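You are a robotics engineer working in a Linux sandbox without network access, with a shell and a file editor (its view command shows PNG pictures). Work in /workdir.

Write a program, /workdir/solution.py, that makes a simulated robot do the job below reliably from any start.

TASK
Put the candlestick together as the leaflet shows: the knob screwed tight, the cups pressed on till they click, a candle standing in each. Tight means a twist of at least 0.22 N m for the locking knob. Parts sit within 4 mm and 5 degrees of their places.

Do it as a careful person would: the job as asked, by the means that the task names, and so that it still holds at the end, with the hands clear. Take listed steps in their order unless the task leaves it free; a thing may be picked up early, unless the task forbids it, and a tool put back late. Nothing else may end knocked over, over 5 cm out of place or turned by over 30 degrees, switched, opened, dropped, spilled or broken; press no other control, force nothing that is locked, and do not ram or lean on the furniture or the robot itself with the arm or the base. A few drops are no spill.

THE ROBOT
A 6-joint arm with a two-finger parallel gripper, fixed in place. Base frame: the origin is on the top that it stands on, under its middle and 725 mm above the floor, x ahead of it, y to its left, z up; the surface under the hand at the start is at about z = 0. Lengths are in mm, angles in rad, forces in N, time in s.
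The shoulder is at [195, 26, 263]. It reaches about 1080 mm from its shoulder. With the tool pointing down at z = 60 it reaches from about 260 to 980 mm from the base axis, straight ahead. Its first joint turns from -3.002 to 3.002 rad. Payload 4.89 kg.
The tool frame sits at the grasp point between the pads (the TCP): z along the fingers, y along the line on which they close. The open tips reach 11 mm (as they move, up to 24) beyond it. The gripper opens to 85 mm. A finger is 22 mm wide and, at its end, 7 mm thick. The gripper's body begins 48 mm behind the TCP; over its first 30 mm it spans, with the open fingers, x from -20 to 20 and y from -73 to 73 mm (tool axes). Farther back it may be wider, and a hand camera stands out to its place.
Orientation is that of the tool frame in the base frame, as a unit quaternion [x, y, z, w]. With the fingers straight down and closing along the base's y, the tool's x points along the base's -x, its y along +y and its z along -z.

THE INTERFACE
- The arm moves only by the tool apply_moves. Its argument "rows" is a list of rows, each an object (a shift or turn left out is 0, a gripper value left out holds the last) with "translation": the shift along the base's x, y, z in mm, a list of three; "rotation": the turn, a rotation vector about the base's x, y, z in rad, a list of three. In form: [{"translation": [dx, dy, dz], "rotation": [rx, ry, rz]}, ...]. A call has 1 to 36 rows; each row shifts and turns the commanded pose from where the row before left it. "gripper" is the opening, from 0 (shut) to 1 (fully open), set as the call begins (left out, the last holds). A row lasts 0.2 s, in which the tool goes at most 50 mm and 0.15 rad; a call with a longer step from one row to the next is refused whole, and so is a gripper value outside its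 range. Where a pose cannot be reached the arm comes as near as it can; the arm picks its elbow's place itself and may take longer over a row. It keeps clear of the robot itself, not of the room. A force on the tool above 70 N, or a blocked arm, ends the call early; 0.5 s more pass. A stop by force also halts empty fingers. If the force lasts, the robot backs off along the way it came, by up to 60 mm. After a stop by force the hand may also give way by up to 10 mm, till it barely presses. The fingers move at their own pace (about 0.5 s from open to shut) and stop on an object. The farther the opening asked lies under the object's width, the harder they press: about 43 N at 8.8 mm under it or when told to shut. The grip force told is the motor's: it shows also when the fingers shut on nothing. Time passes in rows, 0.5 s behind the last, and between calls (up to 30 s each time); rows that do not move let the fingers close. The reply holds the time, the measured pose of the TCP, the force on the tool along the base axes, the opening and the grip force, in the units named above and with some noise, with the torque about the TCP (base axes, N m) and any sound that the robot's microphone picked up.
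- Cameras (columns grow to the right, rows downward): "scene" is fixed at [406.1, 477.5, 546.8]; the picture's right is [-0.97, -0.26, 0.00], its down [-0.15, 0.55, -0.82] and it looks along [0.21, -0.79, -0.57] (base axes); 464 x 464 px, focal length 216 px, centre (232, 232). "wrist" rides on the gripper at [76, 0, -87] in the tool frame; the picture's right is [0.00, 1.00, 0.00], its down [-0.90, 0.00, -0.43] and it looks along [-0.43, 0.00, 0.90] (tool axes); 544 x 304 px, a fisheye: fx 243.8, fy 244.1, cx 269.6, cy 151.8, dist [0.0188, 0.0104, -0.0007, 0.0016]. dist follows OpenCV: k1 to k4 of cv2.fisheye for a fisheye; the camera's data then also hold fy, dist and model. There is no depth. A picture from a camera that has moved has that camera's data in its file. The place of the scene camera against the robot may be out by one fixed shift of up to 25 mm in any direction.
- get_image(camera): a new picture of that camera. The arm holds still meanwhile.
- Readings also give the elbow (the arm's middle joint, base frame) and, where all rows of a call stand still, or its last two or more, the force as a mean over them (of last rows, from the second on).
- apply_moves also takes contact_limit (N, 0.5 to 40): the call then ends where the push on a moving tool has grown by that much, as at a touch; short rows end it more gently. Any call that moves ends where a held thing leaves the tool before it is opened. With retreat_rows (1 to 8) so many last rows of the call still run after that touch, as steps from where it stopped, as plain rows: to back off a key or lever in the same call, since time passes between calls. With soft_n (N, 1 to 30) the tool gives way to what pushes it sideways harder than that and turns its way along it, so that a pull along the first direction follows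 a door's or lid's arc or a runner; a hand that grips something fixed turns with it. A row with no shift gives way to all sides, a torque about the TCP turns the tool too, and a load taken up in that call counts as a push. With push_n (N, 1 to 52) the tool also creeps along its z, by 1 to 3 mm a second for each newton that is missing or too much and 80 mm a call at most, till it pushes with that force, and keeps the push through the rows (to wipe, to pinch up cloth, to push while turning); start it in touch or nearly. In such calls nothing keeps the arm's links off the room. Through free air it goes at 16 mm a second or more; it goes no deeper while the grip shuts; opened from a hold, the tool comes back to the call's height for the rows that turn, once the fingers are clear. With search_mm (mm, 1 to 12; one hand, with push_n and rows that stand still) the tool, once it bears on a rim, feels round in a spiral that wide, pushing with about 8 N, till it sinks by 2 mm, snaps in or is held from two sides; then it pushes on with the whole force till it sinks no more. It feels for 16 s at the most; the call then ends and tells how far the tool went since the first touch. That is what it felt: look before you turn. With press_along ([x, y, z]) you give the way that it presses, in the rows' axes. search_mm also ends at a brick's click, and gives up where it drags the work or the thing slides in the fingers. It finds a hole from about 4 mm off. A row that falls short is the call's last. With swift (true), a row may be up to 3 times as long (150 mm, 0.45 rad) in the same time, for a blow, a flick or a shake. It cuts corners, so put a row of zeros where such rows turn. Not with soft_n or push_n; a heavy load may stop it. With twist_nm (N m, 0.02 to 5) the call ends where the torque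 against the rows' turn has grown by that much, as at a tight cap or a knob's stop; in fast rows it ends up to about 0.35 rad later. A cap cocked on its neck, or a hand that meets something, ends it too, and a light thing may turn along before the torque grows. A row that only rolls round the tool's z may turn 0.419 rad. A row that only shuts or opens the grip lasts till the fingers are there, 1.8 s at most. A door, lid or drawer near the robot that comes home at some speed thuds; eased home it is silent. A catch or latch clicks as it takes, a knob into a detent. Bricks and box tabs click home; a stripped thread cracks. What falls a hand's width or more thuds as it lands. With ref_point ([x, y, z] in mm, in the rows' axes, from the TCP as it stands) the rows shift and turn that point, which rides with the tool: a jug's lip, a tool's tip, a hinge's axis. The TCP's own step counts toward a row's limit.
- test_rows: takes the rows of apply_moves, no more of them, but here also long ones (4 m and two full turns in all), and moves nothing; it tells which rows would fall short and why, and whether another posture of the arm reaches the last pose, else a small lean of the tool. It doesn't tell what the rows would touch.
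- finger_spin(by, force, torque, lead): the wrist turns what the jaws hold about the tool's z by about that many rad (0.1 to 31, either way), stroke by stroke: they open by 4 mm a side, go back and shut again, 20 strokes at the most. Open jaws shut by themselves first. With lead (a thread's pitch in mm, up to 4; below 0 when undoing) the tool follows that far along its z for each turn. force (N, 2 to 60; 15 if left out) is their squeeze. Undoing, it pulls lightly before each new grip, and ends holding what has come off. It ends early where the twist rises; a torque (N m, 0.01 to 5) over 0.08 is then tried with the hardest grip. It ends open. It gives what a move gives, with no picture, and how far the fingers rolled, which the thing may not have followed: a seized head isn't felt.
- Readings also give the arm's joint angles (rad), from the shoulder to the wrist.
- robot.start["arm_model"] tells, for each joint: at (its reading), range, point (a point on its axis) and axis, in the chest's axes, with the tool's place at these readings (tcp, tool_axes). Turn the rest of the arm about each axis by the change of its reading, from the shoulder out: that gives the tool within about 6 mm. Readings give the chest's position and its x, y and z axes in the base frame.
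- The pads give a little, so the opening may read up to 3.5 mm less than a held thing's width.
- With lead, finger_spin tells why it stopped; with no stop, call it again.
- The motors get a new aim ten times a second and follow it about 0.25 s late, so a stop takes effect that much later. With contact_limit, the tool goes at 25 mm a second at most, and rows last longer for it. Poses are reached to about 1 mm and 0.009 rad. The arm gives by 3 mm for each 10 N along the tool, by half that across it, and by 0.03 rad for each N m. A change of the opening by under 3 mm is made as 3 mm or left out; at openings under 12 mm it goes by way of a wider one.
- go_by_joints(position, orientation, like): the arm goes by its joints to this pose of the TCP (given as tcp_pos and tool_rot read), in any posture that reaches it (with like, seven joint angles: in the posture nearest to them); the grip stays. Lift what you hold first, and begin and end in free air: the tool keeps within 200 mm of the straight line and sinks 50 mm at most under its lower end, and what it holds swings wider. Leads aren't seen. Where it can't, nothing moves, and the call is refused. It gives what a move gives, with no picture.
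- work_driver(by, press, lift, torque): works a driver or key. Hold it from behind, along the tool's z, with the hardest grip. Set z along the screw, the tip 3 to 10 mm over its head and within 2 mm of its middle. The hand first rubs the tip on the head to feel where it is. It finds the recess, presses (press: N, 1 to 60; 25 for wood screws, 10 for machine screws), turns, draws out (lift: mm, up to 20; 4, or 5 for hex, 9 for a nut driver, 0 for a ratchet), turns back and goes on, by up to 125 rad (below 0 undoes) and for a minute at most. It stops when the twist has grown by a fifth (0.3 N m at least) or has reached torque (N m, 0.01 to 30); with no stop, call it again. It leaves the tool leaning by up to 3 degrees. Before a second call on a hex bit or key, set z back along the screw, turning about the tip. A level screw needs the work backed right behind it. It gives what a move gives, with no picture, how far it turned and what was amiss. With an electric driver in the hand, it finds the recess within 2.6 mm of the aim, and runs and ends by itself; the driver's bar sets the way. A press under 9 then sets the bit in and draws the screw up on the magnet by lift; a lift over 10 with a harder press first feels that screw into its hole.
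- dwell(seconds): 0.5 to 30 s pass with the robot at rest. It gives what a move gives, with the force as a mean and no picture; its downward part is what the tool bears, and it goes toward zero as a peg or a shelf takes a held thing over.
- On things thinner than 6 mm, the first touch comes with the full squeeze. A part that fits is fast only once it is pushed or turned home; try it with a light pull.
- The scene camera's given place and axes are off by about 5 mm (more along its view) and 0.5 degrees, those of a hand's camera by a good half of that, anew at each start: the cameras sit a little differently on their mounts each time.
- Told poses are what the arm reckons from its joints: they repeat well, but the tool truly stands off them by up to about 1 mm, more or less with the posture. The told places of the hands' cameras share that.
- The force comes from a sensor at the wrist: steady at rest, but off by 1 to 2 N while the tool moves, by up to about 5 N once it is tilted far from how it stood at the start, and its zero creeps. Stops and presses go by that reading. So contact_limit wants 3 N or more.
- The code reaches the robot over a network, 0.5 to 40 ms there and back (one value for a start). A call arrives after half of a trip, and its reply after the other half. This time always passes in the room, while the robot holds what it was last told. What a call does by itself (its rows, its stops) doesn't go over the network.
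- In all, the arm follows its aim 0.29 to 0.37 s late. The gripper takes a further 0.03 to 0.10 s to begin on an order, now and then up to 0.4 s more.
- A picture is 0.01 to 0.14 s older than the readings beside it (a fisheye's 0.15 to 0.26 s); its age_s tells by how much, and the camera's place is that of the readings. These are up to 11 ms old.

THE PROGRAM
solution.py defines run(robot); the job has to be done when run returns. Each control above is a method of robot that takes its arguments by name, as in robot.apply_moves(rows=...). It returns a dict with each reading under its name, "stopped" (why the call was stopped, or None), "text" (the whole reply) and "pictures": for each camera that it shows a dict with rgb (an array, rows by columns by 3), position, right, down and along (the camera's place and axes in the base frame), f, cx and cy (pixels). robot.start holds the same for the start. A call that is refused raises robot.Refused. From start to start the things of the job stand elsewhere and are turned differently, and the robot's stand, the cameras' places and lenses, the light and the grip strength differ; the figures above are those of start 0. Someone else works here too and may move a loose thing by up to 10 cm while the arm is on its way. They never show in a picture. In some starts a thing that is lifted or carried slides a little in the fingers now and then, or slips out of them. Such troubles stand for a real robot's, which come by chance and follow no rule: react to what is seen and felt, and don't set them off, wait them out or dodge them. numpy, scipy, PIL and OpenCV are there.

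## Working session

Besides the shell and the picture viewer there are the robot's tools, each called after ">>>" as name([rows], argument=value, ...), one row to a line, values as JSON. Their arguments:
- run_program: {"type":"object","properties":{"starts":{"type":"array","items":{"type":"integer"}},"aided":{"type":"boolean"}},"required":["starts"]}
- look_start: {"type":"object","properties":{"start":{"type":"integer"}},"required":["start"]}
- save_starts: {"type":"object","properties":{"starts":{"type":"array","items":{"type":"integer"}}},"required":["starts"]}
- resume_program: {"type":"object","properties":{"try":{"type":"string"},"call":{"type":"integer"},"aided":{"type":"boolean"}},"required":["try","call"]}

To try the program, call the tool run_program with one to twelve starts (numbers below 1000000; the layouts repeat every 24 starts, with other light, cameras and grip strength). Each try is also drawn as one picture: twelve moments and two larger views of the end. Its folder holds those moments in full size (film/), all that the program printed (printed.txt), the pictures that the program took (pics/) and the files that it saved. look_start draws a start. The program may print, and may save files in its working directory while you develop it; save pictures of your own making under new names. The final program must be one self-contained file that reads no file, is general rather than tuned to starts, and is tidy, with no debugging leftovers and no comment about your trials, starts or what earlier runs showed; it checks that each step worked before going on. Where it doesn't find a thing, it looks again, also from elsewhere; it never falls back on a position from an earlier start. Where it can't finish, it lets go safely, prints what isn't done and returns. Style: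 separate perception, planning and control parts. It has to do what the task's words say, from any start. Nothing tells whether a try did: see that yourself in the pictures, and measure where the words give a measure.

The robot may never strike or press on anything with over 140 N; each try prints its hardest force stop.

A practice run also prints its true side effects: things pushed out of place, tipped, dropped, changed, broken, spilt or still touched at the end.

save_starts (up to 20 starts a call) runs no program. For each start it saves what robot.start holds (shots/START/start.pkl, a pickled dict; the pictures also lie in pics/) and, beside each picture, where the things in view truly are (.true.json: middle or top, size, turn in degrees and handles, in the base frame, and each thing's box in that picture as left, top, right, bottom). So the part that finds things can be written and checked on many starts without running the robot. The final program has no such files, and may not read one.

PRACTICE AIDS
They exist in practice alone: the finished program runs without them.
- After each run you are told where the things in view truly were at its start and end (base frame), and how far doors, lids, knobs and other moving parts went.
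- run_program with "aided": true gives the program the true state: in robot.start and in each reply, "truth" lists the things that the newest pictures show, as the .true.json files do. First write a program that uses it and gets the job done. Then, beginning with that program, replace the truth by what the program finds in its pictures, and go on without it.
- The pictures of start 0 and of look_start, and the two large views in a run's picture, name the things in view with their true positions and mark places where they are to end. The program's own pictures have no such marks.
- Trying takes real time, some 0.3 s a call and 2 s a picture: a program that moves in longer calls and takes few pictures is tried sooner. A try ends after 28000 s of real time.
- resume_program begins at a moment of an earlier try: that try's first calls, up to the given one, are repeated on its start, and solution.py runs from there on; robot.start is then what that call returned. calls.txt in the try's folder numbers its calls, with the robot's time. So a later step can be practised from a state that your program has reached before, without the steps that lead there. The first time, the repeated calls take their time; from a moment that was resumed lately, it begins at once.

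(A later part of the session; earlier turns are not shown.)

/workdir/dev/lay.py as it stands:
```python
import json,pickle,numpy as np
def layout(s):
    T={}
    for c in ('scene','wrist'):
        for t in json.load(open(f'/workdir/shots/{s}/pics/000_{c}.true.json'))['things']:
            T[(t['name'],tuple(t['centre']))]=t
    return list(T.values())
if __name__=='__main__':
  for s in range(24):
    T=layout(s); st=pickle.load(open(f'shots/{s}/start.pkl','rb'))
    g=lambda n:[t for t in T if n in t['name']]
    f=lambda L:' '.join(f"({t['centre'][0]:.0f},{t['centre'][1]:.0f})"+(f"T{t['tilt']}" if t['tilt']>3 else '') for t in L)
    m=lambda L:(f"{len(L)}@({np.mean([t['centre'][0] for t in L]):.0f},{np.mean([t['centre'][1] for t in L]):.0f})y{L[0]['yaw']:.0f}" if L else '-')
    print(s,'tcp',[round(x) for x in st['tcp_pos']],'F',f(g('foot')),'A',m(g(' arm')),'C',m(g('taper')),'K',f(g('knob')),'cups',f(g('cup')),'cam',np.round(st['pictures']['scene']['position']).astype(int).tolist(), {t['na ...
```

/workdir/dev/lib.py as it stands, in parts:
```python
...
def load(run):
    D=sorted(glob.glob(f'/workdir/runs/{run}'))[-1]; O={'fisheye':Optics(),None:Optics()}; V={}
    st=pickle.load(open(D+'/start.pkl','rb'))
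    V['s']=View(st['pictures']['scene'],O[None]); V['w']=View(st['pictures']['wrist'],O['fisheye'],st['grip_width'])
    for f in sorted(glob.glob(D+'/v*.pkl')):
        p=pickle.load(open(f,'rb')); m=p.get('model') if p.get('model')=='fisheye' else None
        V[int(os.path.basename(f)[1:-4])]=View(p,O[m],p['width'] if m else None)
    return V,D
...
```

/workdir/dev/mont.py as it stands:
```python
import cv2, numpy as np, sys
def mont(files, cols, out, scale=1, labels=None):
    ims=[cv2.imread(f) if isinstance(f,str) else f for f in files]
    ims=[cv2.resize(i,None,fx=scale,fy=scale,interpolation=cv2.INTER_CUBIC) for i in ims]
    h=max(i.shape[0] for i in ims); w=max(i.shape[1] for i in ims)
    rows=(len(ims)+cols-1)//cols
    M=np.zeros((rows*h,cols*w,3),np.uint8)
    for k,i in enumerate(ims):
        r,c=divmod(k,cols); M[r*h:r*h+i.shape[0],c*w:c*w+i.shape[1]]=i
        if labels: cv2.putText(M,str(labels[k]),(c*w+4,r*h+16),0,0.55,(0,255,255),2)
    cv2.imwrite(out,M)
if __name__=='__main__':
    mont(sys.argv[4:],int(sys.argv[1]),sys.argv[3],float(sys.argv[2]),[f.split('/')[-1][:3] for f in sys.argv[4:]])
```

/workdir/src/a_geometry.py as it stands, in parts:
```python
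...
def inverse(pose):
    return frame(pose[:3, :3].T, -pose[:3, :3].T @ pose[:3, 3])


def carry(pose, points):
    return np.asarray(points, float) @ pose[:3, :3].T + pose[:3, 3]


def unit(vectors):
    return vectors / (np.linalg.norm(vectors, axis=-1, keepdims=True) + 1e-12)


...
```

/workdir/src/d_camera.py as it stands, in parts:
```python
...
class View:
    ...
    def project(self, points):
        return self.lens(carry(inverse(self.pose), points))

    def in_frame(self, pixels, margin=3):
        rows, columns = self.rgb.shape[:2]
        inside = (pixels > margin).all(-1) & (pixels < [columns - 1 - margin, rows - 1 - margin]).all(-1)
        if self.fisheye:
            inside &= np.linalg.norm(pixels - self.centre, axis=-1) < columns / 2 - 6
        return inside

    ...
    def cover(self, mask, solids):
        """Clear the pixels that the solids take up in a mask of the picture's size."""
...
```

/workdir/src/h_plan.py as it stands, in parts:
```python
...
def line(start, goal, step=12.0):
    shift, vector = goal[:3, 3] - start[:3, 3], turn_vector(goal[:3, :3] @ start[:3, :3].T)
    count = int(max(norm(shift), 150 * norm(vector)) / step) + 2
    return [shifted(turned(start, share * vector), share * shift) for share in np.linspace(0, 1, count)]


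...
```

>>> run_program(starts=[0,9,13,20], aided=true)

```text
start 0: the program ran to its end; ended at 473 s after 288 calls; force stops 0; side effects: pressed on shelter with the arm or base; picture: runs/013_start0/film.png
truly, at the start (base frame, mm): candlestick foot middle [384.0, -146.0, 57.0], turned 83.0 degrees; candlestick arm middle [282.0, 136.0, 40.0], turned 55.0 degrees; taper candle middle [624.0, -105.0, 54.0], turned -22.0 degrees; candlestick arm middle [316.0, 112.0, 40.0], turned 55.0 degrees; taper candle middle [670.0, -124.0, 54.0], turned -22.0 degrees; candlestick arm middle [351.0, 88.0, 40.0], turned 55.0 degrees; taper candle middle [717.0, -143.0, 54.0], turned -22.0 degrees; candlestick arm middle [385.0, 63.0, 40.0], turned 55.0 degrees; taper candle middle [763.0, -162.0, 54.0], turned -22.0 degrees; candle cup middle [618.0, -3.0, 18.0], turned 161.0 degrees; candle cup middle [562.0, -307.0, 18.0], turned -136.0 degrees; candle cup middle [786.0, -326.0, 18.0], turned -59.0 degrees; candle cup middle [614.0, -366.0, 18.0], turned 138.0 degrees; locking knob middle [473.0, -273.0, 20.0], turned 139.0 degrees
truly, at the end (base frame, mm): candlestick foot middle [384.0, -146.0, 57.0], turned 83.0 degrees; candlestick arm middle [448.0, -154.0, 86.0], turned -7.0 degrees; taper candle middle [399.0, -37.0, 165.0], turned -29.0 degrees; candlestick arm middle [377.0, -210.0, 86.0], turned -96.0 degrees; taper candle middle [670.0, -124.0, 54.0], turned -22.0 degrees; candlestick arm middle [320.0, -138.0, 86.0], turned 173.0 degrees; taper candle middle [717.0, -143.0, 54.0], turned -22.0 degrees; candlestick arm middle [392.0, -82.0, 85.0], turned 82.0 degrees; taper candle middle [763.0, -162.0, 54.0], turned -22.0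 degrees; candle cup middle [275.0, -133.0, 120.0], turned 3.0 degrees; candle cup middle [372.0, -254.0, 120.0], turned -174.0 degrees; candle cup middle [399.0, -37.0, 120.0], turned -7.0 degrees; candle cup middle [492.0, -159.0, 120.0], turned -154.0 degrees; locking knob middle [384.0, -146.0, 122.0], turned -71.0 degrees; arm holder middle [333.0, 99.0, 11.0], turned -35.0 degrees; leaflet middle [654.0, 185.0, 133.0], turned -44.0 degrees
a move fell short (stopped in row 11: the arm was blocked (upper arm on something outside); the commanded pose is now the measured one); trying again
a move fell short (stopped in row 12: the arm was blocked (upper arm on something outside); the commanded pose is now the measured one); trying again
a move fell short (stopped in row 11: the arm was blocked (upper arm on something outside); the commanded pose is now the measured one); trying again
a move fell short (stopped in row 12: the arm was blocked (upper arm on something outside); the commanded pose is now the measured one); trying again
a move fell short (stopped in row 12: the arm was blocked (upper arm on something outside); the commanded pose is now the measured one); trying again
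a move fell short (stopped in row 12: the arm was blocked (upper arm on something outside); the commanded pose is now the measured one); trying again
a move fell short (stopped in row 11: the arm was blocked (upper arm on something outside); the commanded pose is now the measured one); trying again
a move fell short (stopped in row 12: the arm was blocked (upper arm on something outside); the commanded pose is now the measured one); trying again
a move fell short (stopped in row 11: the arm was blocked (upper arm on something outside); the commanded pose is now the measured one); trying again
a move fell short (stopped in row 11: the arm was blocked (upper arm on something outside); the commanded pose is now the measured one); trying again
Stopped: too much went wrong with the candles.
Not mounted: 4 candle(s).

start 9: the program ran to its end; ended at 691 s after 392 calls; force stops 0; side effects: none; picture: runs/013_start9/film.png
truly, at the start (base frame, mm): candlestick foot middle [525.0, -45.0, 57.0], turned -178.0 degrees; candlestick arm middle [882.0, -329.0, 40.0], turned -125.0 degrees; taper candle middle [417.0, -347.0, 54.0], turned 174.0 degrees; candlestick arm middle [848.0, -305.0, 40.0], turned -125.0 degrees; taper candle middle [367.0, -342.0, 54.0], turned 174.0 degrees; candlestick arm middle [814.0, -280.0, 40.0], turned -125.0 degrees; taper candle middle [317.0, -337.0, 54.0], turned 174.0 degrees; candlestick arm middle [779.0, -256.0, 40.0], turned -125.0 degrees; taper candle middle [267.0, -332.0, 54.0], turned 174.0 degrees; candle cup middle [650.0, -321.0, 18.0], turned -100.0 degrees; candle cup middle [219.0, -139.0, 18.0], turned 68.0 degrees; candle cup middle [119.0, -298.0, 18.0], turned -77.0 degrees; candle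 cup middle [196.0, -440.0, 18.0], turned -111.0 degrees; locking knob middle [569.0, -295.0, 20.0], turned -156.0 degrees
truly, at the end (base frame, mm): candlestick foot middle [521.0, -45.0, 57.0], turned -176.0 degrees; candlestick arm middle [456.0, -51.0, 86.0], turned -176.0 degrees; taper candle middle [412.0, -54.0, 166.0], turned -154.0 degrees; candlestick arm middle [516.0, 19.0, 86.0], turned 95.0 degrees; taper candle middle [630.0, -37.0, 165.0], turned -136.0 degrees; candlestick arm middle [585.0, -41.0, 86.0], turned 4.0 degrees; taper candle middle [528.0, -155.0, 165.0], turned -153.0 degrees; candlestick arm middle [525.0, -110.0, 85.0], turned -87.0 degrees; taper candle middle [512.0, 63.0, 166.0], turned -119.0 degrees; candle cup middle [528.0, -155.0, 120.0], turned -125.0 degrees; candle cup middle [629.0, -37.0, 120.0], turned 74.0 degrees; candle cup middle [412.0, -54.0, 120.0], turned -154.0 degrees; candle cup middle [512.0, 63.0, 120.0], turned -16.0 degrees; locking knob middle [521.0, -46.0, 122.0], turned -166.0 degrees; cup holder middle [290.0, -215.0, 12.0], turned 180.0 degrees; candle holder middle [342.0, -340.0, 14.0], turned 174.0 degrees
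a cup did not go fast; trying again
a cup is not where it was; trying again
The candlestick is put together.

start 13: the program ran to its end; ended at 546 s after 323 calls; force stops 0; side effects: none; picture: runs/013_start13/film.png
truly, at the start (base frame, mm): candlestick foot middle [533.0, -2.0, 57.0], turned -56.0 degrees; candlestick arm middle [276.0, 201.0, 40.0], turned 19.0 degrees; taper candle middle [681.0, -180.0, 54.0], turned -20.0 degrees; candlestick arm middle [290.0, 161.0, 40.0], turned 19.0 degrees; taper candle middle [728.0, -197.0, 54.0], turned -20.0 degrees; candlestick arm middle [304.0, 121.0, 40.0], turned 19.0 degrees; taper candle middle [775.0, -214.0, 54.0], turned -20.0 degrees; candlestick arm middle [317.0, 81.0, 40.0], turned 19.0 degrees; taper candle middle [822.0, -232.0, 54.0], turned -20.0 degrees; candle cup middle [606.0, -336.0, 18.0], turned -52.0 degrees; candle cup middle [411.0, -192.0, 18.0], turned 155.0 degrees; candle cup middle [486.0, -218.0, 18.0], turned -100.0 degrees; candle cup middle [579.0, -149.0, 18.0], turned 92.0 degrees; locking knob middle [456.0, 199.0, 20.0], turned -121.0 degrees; cup holder middle [646.0, -269.0, 12.0], turned -42.0 degrees; candle holder middle [752.0, -206.0, 14.0], turned -20.0 degrees
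truly, at the end (base frame, mm): candlestick foot middle [533.0, -2.0, 57.0], turned -56.0 degrees; candlestick arm middle [479.0, -38.0, 86.0], turned -146.0 degrees; taper candle middle [594.0, -93.0, 165.0], turned -16.0 degrees; candlestick arm middle [496.0, 51.0, 86.0], turned 125.0 degrees; taper candle middle [624.0, 57.0, 165.0], turned -1.0 degrees; candlestick arm middle [569.0, -56.0, 85.0], turned -56.0 degrees; taper candle middle [442.0, -63.0, 166.0], turned -13.0 degrees; candlestick arm middle [587.0, 33.0, 85.0], turned 33.0 degrees; taper candle middle [471.0, 87.0, 166.0], turned -1.0 degrees; candle cup middle [594.0, -93.0, 120.0], turned -64.0 degrees; candle cup middle [471.0, 88.0, 120.0], turned -173.0 degrees; candle cup middle [625.0, 58.0, 120.0], turned -35.0 degrees; candle cup middle [442.0, -63.0, 120.0], turned 80.0 degrees; locking knob middle [533.0, -2.0, 122.0], turned -2.0 degrees; cup holder middle [646.0, -269.0, 12.0], turned -42.0 degrees; arm holder middle [296.0, 141.0, 11.0], turned -71.0 degrees
the grip on a cup is 15 mm wide; trying again
a cup is not where it was; trying again
The candlestick is put together.

start 20: the program ran to its end; ended at 512 s after 286 calls; force stops 0; side effects: none; picture: runs/013_start20/film.png
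truly, at the start (base frame, mm): candlestick foot middle [605.0, -97.0, 57.0], turned 108.0 degrees; candlestick arm middle [873.0, -203.0, 40.0], turned -102.0 degrees; taper candle middle [386.0, -375.0, 54.0], turned 163.0 degrees; candlestick arm middle [832.0, -195.0, 40.0], turned -102.0 degrees; taper candle middle [338.0, -361.0, 54.0], turned 163.0 degrees; candlestick arm middle [791.0, -186.0, 40.0], turned -102.0 degrees; taper candle middle [290.0, -346.0, 54.0], turned 163.0 degrees; candlestick arm middle [750.0, -178.0, 40.0], turned -102.0 degrees; taper candle middle [243.0, -332.0, 54.0], turned 163.0 degrees; candle cup middle [146.0, -361.0, 18.0], turned -136.0 degrees; candle cup middle [525.0, -303.0, 18.0], turned -78.0 degrees; candle cup middle [145.0, -277.0, 18.0], turned 70.0 degrees; candle cup middle [462.0, -297.0, 18.0], turned -120.0 degrees; locking knob middle [539.0, -233.0, 20.0], turned -105.0 degrees; leaflet middle [540.0, -553.0, 133.0], turned 175.0 degrees; candle holder middle [314.0, -353.0, 14.0], turned 163.0 degrees
truly, at the end (base frame, mm): candlestick foot middle [603.0, -97.0, 57.0], turned 107.0 degrees; candlestick arm middle [583.0, -36.0, 86.0], turned 107.0 degrees; taper candle middle [636.0, -202.0, 165.0], turned -164.0 degrees; candlestick arm middle [665.0, -79.0, 86.0], turned 16.0 degrees; taper candle middle [499.0, -130.0, 165.0], turned -165.0 degrees; candlestick arm middle [542.0, -117.0, 86.0], turned -162.0 degrees; taper candle middle [570.0, 7.0, 166.0], turned -134.0 degrees; candlestick arm middle [622.0, -159.0, 85.0], turned -72.0 degrees; taper candle middle [708.0, -67.0, 165.0], turned -134.0 degrees; candle cup middle [708.0, -67.0, 120.0], turned -60.0 degrees; candle cup middle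 [570.0, 7.0, 120.0], turned -1.0 degrees; candle cup middle [636.0, -202.0, 120.0], turned 179.0 degrees; candle cup middle [499.0, -130.0, 120.0], turned 122.0 degrees; locking knob middle [603.0, -97.0, 122.0], turned 114.0 degrees; arm holder middle [811.0, -190.0, 11.0], turned 169.0 degrees; cup holder middle [290.0, -215.0, 12.0], turned 180.0 degrees
The candlestick is put together.
```

```bash
cd /workdir; cat > dev/nt.sh <<'E'
#!/bin/bash
# notes of a run, with the number of the call before each
D=$(ls -d /workdir/runs/${1}* | tail -1)
awk '/^\[/{n=$1} /^   #/{sub(/^   # /,""); print n, $0}' $D/log.txt | cut -c1-${2:-170}
E
chmod +x dev/nt.sh; dev/nt.sh 013_start0 | head -90; grep -B3 -m1 blocked runs/013_start0/log.txt | cut -c1-250; grep -m3 blocked runs/013_start0/calls.txt | cut -c1-300
```

```text
[4] leaflet ([647.4 178.7] 46.49)
[13] foot [380.0 -150.0 0.0] 0.95 [383.9 -145.8 -0.5] [-1.9 1.6 -4.2]
[22] spot arm ((0.44 (283.00 137.00 40.00) True) (0.44 (386.00 63.00 40.00) True) (0.44 (318.00 112.00 40.00) True) (0.43 (352.00 88.00 40.00) True) (0.16 (328.00 50.00 4
[22] spot candle ((0.42 (624.00 -106.00 54.00) True) (0.39 (716.00 -144.00 54.00) True) (0.38 (670.00 -126.00 54.00) True) (0.36 (763.00 -163.00 54.00) True) (0.19 (561.0
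[22] spot knob ((0.75 (473.00 -274.00 19.00) True))
[22] spot cup ((0.58 (562.00 -308.00 18.00) True) (0.56 (614.00 -367.00 17.00) True) (0.48 (787.00 -329.00 17.00) True) (0.40 (619.00 -3.00 17.00) True))
[25] pick arm (55 20 -10 0 10.00) 29 0.81 [-0.6 -0.2 0.3] [283.2 136.7 39.6]
[27] at grip [0.5 -0.8 -0.3]
[32] held arm 0.91 [0.5 0.0 0.6] [-0.0 0.5 0.1]
[32] carrier 3 0.95 [0.3 0.2 0.1] [0.0 0.0 -0.1]
[34] insert arm 0.32 [0.0 -0.5]
[37] confirm arm 3 0.81 [1.9 0.7 -3.3] 0.78
[40] pick arm (45 20 0 0 10.00) 16 0.77 [-0.4 0.3 -0.3] [386.3 63.5 40.1]
[42] at grip [0.5 0.1 -0.0]
[47] held arm 0.89 [-0.4 0.2 0.5] [0.3 -0.0 -0.1]
[47] carrier 0 0.93 [-0.1 -0.0 0.0] [-0.0 -0.0 -0.1]
[49] insert arm -0.42 [-0.3 -0.2]
[52] confirm arm 0 0.80 [-4.6 -0.7 2.3] 2.89
[55] pick arm (55 20 -10 0 10.00) 30 0.74 [-0.5 -0.2 0.1] [317.5 112.1 40.0]
[57] at grip [0.5 0.7 -0.1]
[62] held arm 0.86 [0.3 -0.0 -1.0] [-0.0 0.1 0.1]
[62] carrier 2 0.95 [0.1 -0.2 0.0] [0.0 -0.0 0.3]
[64] insert arm 1.55 [-0.3 0.5]
[67] confirm arm 2 0.75 [-2.1 -0.8 1.5] 1.71
[70] pick arm (45 20 0 0 10.00) 24 0.85 [-0.3 -0.1 0.0] [352.0 87.6 40.0]
[72] at grip [-0.3 -0.1 0.4]
[78] held arm 0.87 [-0.3 0.1 1.0] [0.3 0.6 -0.1]
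[78] carrier 1 0.88 [-0.2 0.1 -0.0] [0.0 0.0 -0.3]
[80] insert arm -0.12 [0.2 -0.4]
[83] confirm arm 1 0.83 [-1.7 0.5 -0.2] 1.55
[86] pick knob (0 11 0 None 32.30) 6 0.75 [-0.1 0.8 0.1] [473.5 -274.2 19.3]
[88] at grip [-0.1 -0.6 0.5]
[93] held knob 0.78 [-0.4 0.1 -0.3] [-0.0 0.3 0.0]
[93] carrier 0 0.93 [-0.3 0.1 0.0] [0.0 0.0 0.3]
[95] insert knob 8.34 [0.1 0.4]
[133] knob 1.04
[136] confirm knob 0 0.82 [0.3 -0.0 -0.3] 0.09
[139] pick cup (0 10 0 None 26.90) 1 0.72 [0.3 0.9 -0.2] [562.0 -308.1 17.8]
[141] at grip [-0.6 -0.0 -0.1]
[146] held cup 0.81 [-2.1 0.2 1.3] [0.1 -0.9 -0.0]
[146] carrier 2 0.77 [-0.9 -0.4 -0.8] [-0.2 -0.0 -0.1]
[148] insert cup -0.50 [0.1 -0.8]
[153] confirm cup 2 0.61 [0.0 0.8 -1.5] 0.68
[156] pick cup (0 10 0 None 26.90) 2 0.69 [0.2 1.1 0.0] [613.8 -367.2 17.5]
[158] at grip [0.1 -0.5 0.2]
[163] held cup 0.82 [-1.7 0.0 0.5] [-0.1 -2.0 0.0]
[163] carrier 3 0.80 [-0.4 -1.2 -0.6] [-0.8 -0.3 0.3]
[165] insert cup 7.20 [0.2 -0.4]
[172] confirm cup 3 0.74 [0.3 -0.8 -1.2] 1.35
[175] pick cup (0 10 0 None 26.90) 3 0.83 [-1.2 2.3 0.3] [787.5 -328.7 17.1]
[177] at grip [0.8 -0.1 0.4]
[182] held cup 0.83 [-1.8 0.2 0.6] [-0.1 -1.5 -0.0]
[182] carrier 0 0.82 [1.0 -0.8 -1.2] [-0.1 -0.7 0.1]
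[184] insert cup 6.83 [0.7 0.3]
[192] confirm cup 0 0.88 [0.1 -0.6 -0.5] 0.85
[195] pick cup (0 10 -10 None 26.90) 17 0.72 [-0.6 0.3 -0.0] [619.0 -2.8 17.5]
[197] at grip [-0.6 1.0 0.2]
[202] held cup 0.73 [1.8 -0.1 -4.9] [0.0 -2.7 0.0]
[202] carrier 1 0.71 [-0.0 -0.5 -0.6] [-0.1 -0.4 0.4]
[205] held cup 0.70 [0.2 -0.1 -0.2] [0.0 0.3 0.0]
[205] carrier 1 0.71 [-0.3 0.5 0.3] [0.3 0.3 -0.1]
[207] insert cup 6.90 [-0.3 -0.2]
[211] confirm cup 1 0.72 [0.2 0.3 -0.9] 0.42
[214] pick candle (0 20 0 None 19.80) 0 0.88 [-0.0 1.9 0.2] [623.8 -106.3 53.8]
[216] at grip [0.4 -0.1 0.9]
[221] held candle 0.87 [1.1 -0.1 -1.9] [0.1 -3.7 -0.0]
[221] carrier 0 0.76 [-0.0 -0.6 -0.4] [-1.0 -0.2 0.0]
[223] insert candle 1.39 [0.3 -0.1]
[226] confirm candle 0 0.60 [10.1 3.1 0.5] 6.04
[231] SETBACK a move fell short (stopped in row 11: the arm was blocked (upper arm on something outside); the commanded pose is now the measured one)
[237] SETBACK a move fell short (stopped in row 12: the arm was blocked (upper arm on something outside); the commanded pose is now the measured one)
[243] SETBACK a move fell short (stopped in row 11: the arm was blocked (upper arm on something outside); the commanded pose is now the measured one)
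[249] SETBACK a move fell short (stopped in row 12: the arm was blocked (upper arm on something outside); the commanded pose is now the measured one)
[255] SETBACK a move fell short (stopped in row 12: the arm was blocked (upper arm on something outside); the commanded pose is now the measured one)
[261] SETBACK a move fell short (stopped in row 12: the arm was blocked (upper arm on something outside); the commanded pose is now the measured one)
[267] SETBACK a move fell short (stopped in row 11: the arm was blocked (upper arm on something outside); the commanded pose is now the measured one)
[273] SETBACK a move fell short (stopped in row 12: the arm was blocked (upper arm on something outside); the commanded pose is now the measured one)
[279] SETBACK a move fell short (stopped in row 11: the arm was blocked (upper arm on something outside); the commanded pose is now the measured one)
[285] SETBACK a move fell short (stopped in row 11: the arm was blocked (upper arm on something outside); the commanded pose is now the measured one)
[228] t=397.2 apply_moves 11 {'gripper': 0.16470588235294117} p=[391.4, -50.2, 287.9] F=[-0.2, -0.7, -1.0] M=[0.09, -0.04, 0.0] w=13.6 g=0.1 stopped=None mean force: [-0.21, -0.52, -0.74]
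[229] picture wrist
[230] test every row is in reach
[231] t=400.8 apply_moves 15 {'gripper': 0.16470588235294117} p=[358.4, -33.2, 268.3] F=[-0.3, -0.1, -0.2] M=[-0.04, -0.04, 0.02] w=13.6 g=0.1 stopped=stopped in row 11: the arm was blocked (upper arm on something outside); the commanded pose is now 
```

View /workdir/runs/013_start0/film.png

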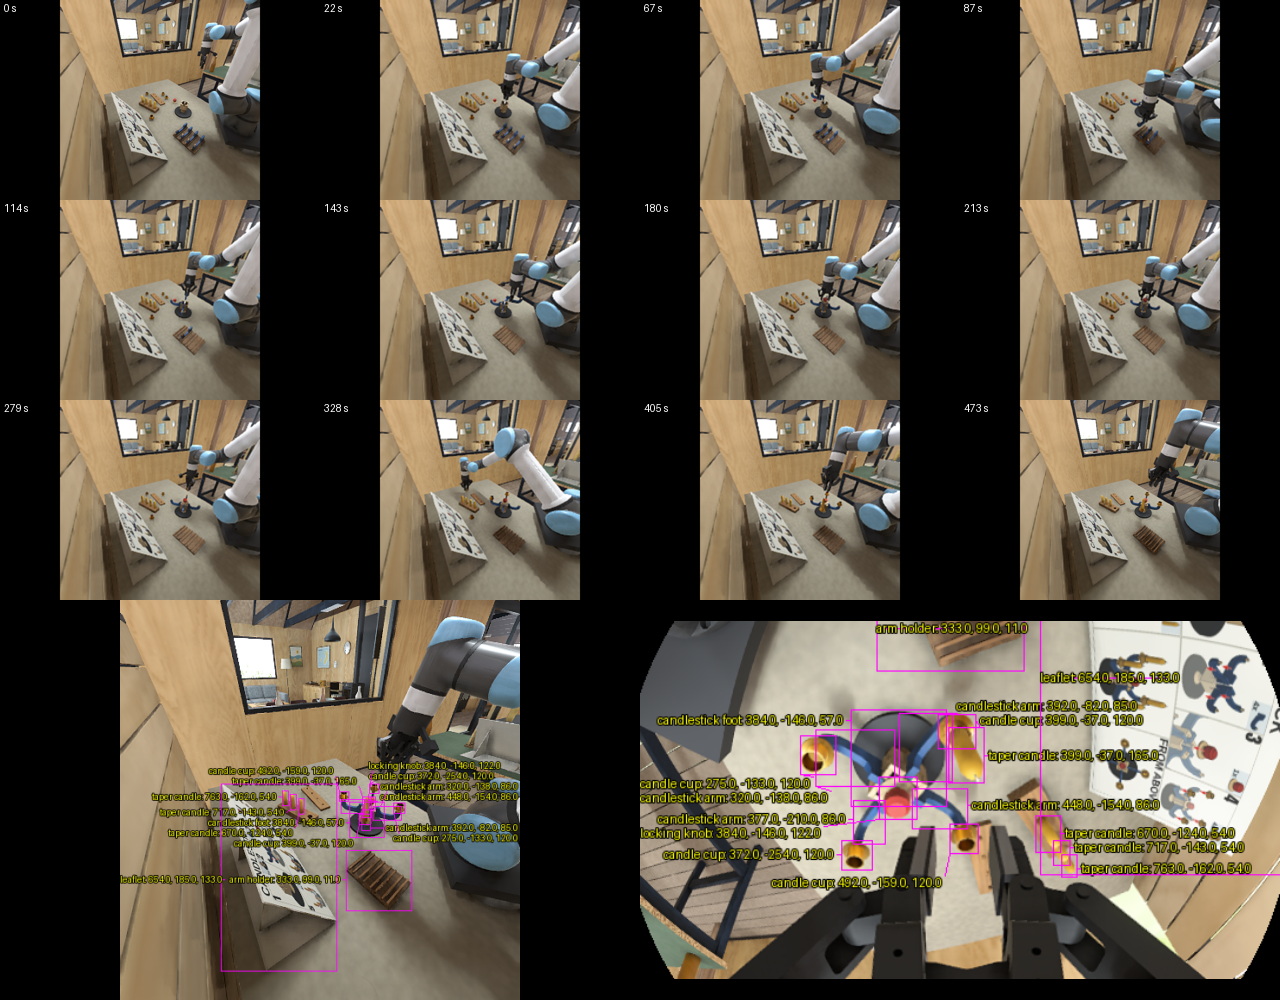

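```bash
cd /workdir; sed -n 228,233p runs/013_start0/calls.txt | cut -c1-420; cd dev; python3 - <<'E'
from lib import *
ims=[]
for s in (1,5,9,21,16,3):
    st=pickle.load(open(f'/workdir/shots/{s}/start.pkl','rb')); ims.append(st['pictures']['scene']['rgb'][...,::-1].copy())
mont(ims,3,'../view/a.png',1.0,[1,5,9,21,16,3])
E
```

```text
228 397.2 s apply_moves
229 397.2 s get_image
230 397.3 s test_rows
231 400.8 s apply_moves
232 402.0 s apply_moves
233 402.1 s test_rows
```

View /workdir/view/a.png

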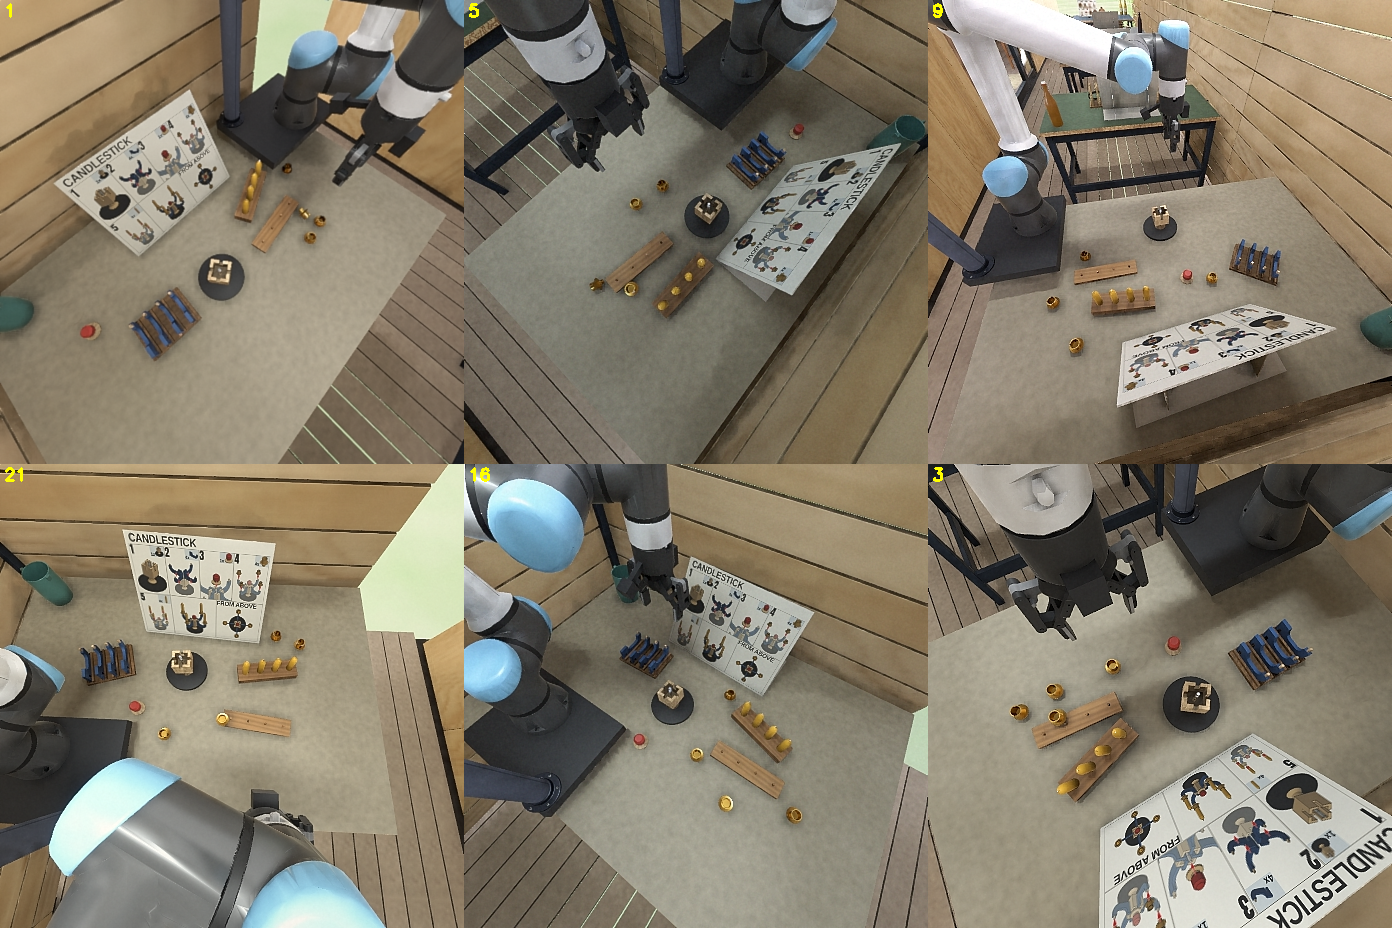

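```bash
cd /workdir/dev; cat > ortho.py <<'E'
from lib import *
def ortho(views,z=0,x0=-500,x1=1200,y0=-1200,y1=800,c=5):
    X,Y=np.meshgrid(np.arange(x0,x1,c),np.arange(y1,y0,-c)); P=np.dstack([X,Y,0*X+z]).astype(float)
    best=np.zeros(X.shape); im=np.zeros(X.shape+(3,),np.uint8)
    for v in views:
        m=v.in_frame(np.dstack(np.indices(v.rgb.shape[:2])[::-1])).astype(np.float32); v.cover(m,v.own_parts)
        u=v.project(P).astype(np.float32); w=cv2.remap(m,u,None,cv2.INTER_NEAREST)*unit(v.eye-P)[...,2]*(carry(inverse(v.pose),P)[...,2]>0)
        r=cv2.remap(v.rgb[...,::-1].copy(),u,None,cv2.INTER_LINEAR); im[w>best]=r[w>best]; best=np.maximum(best,w)
    f=lambda x,y:(int((x-x0)/c),int((y1-y)/c))
    for x in range(-400,1200,200): cv2.line(im,f(x,y0),f(x,y0+30),(0,0,255),1)
    for r in (200,400): cv2.circle(im,f(60,0),int(r/c),(0,0,255),1)
    return im
if __name__=='__main__':
    ims=[]; L=sys.argv[1:]
    for run in L:
        V,D=load(run); ims.append(ortho([V[k] for k in V if k in ('s','w') or k<12]))
    mont(ims,4,'../view/a.png',1.0,L)
E
python ortho.py 012_start0 012_start6 011_start10 011_start1 012_start12 012_start8 011_start4 012_start5
```

```text
(no output)
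```

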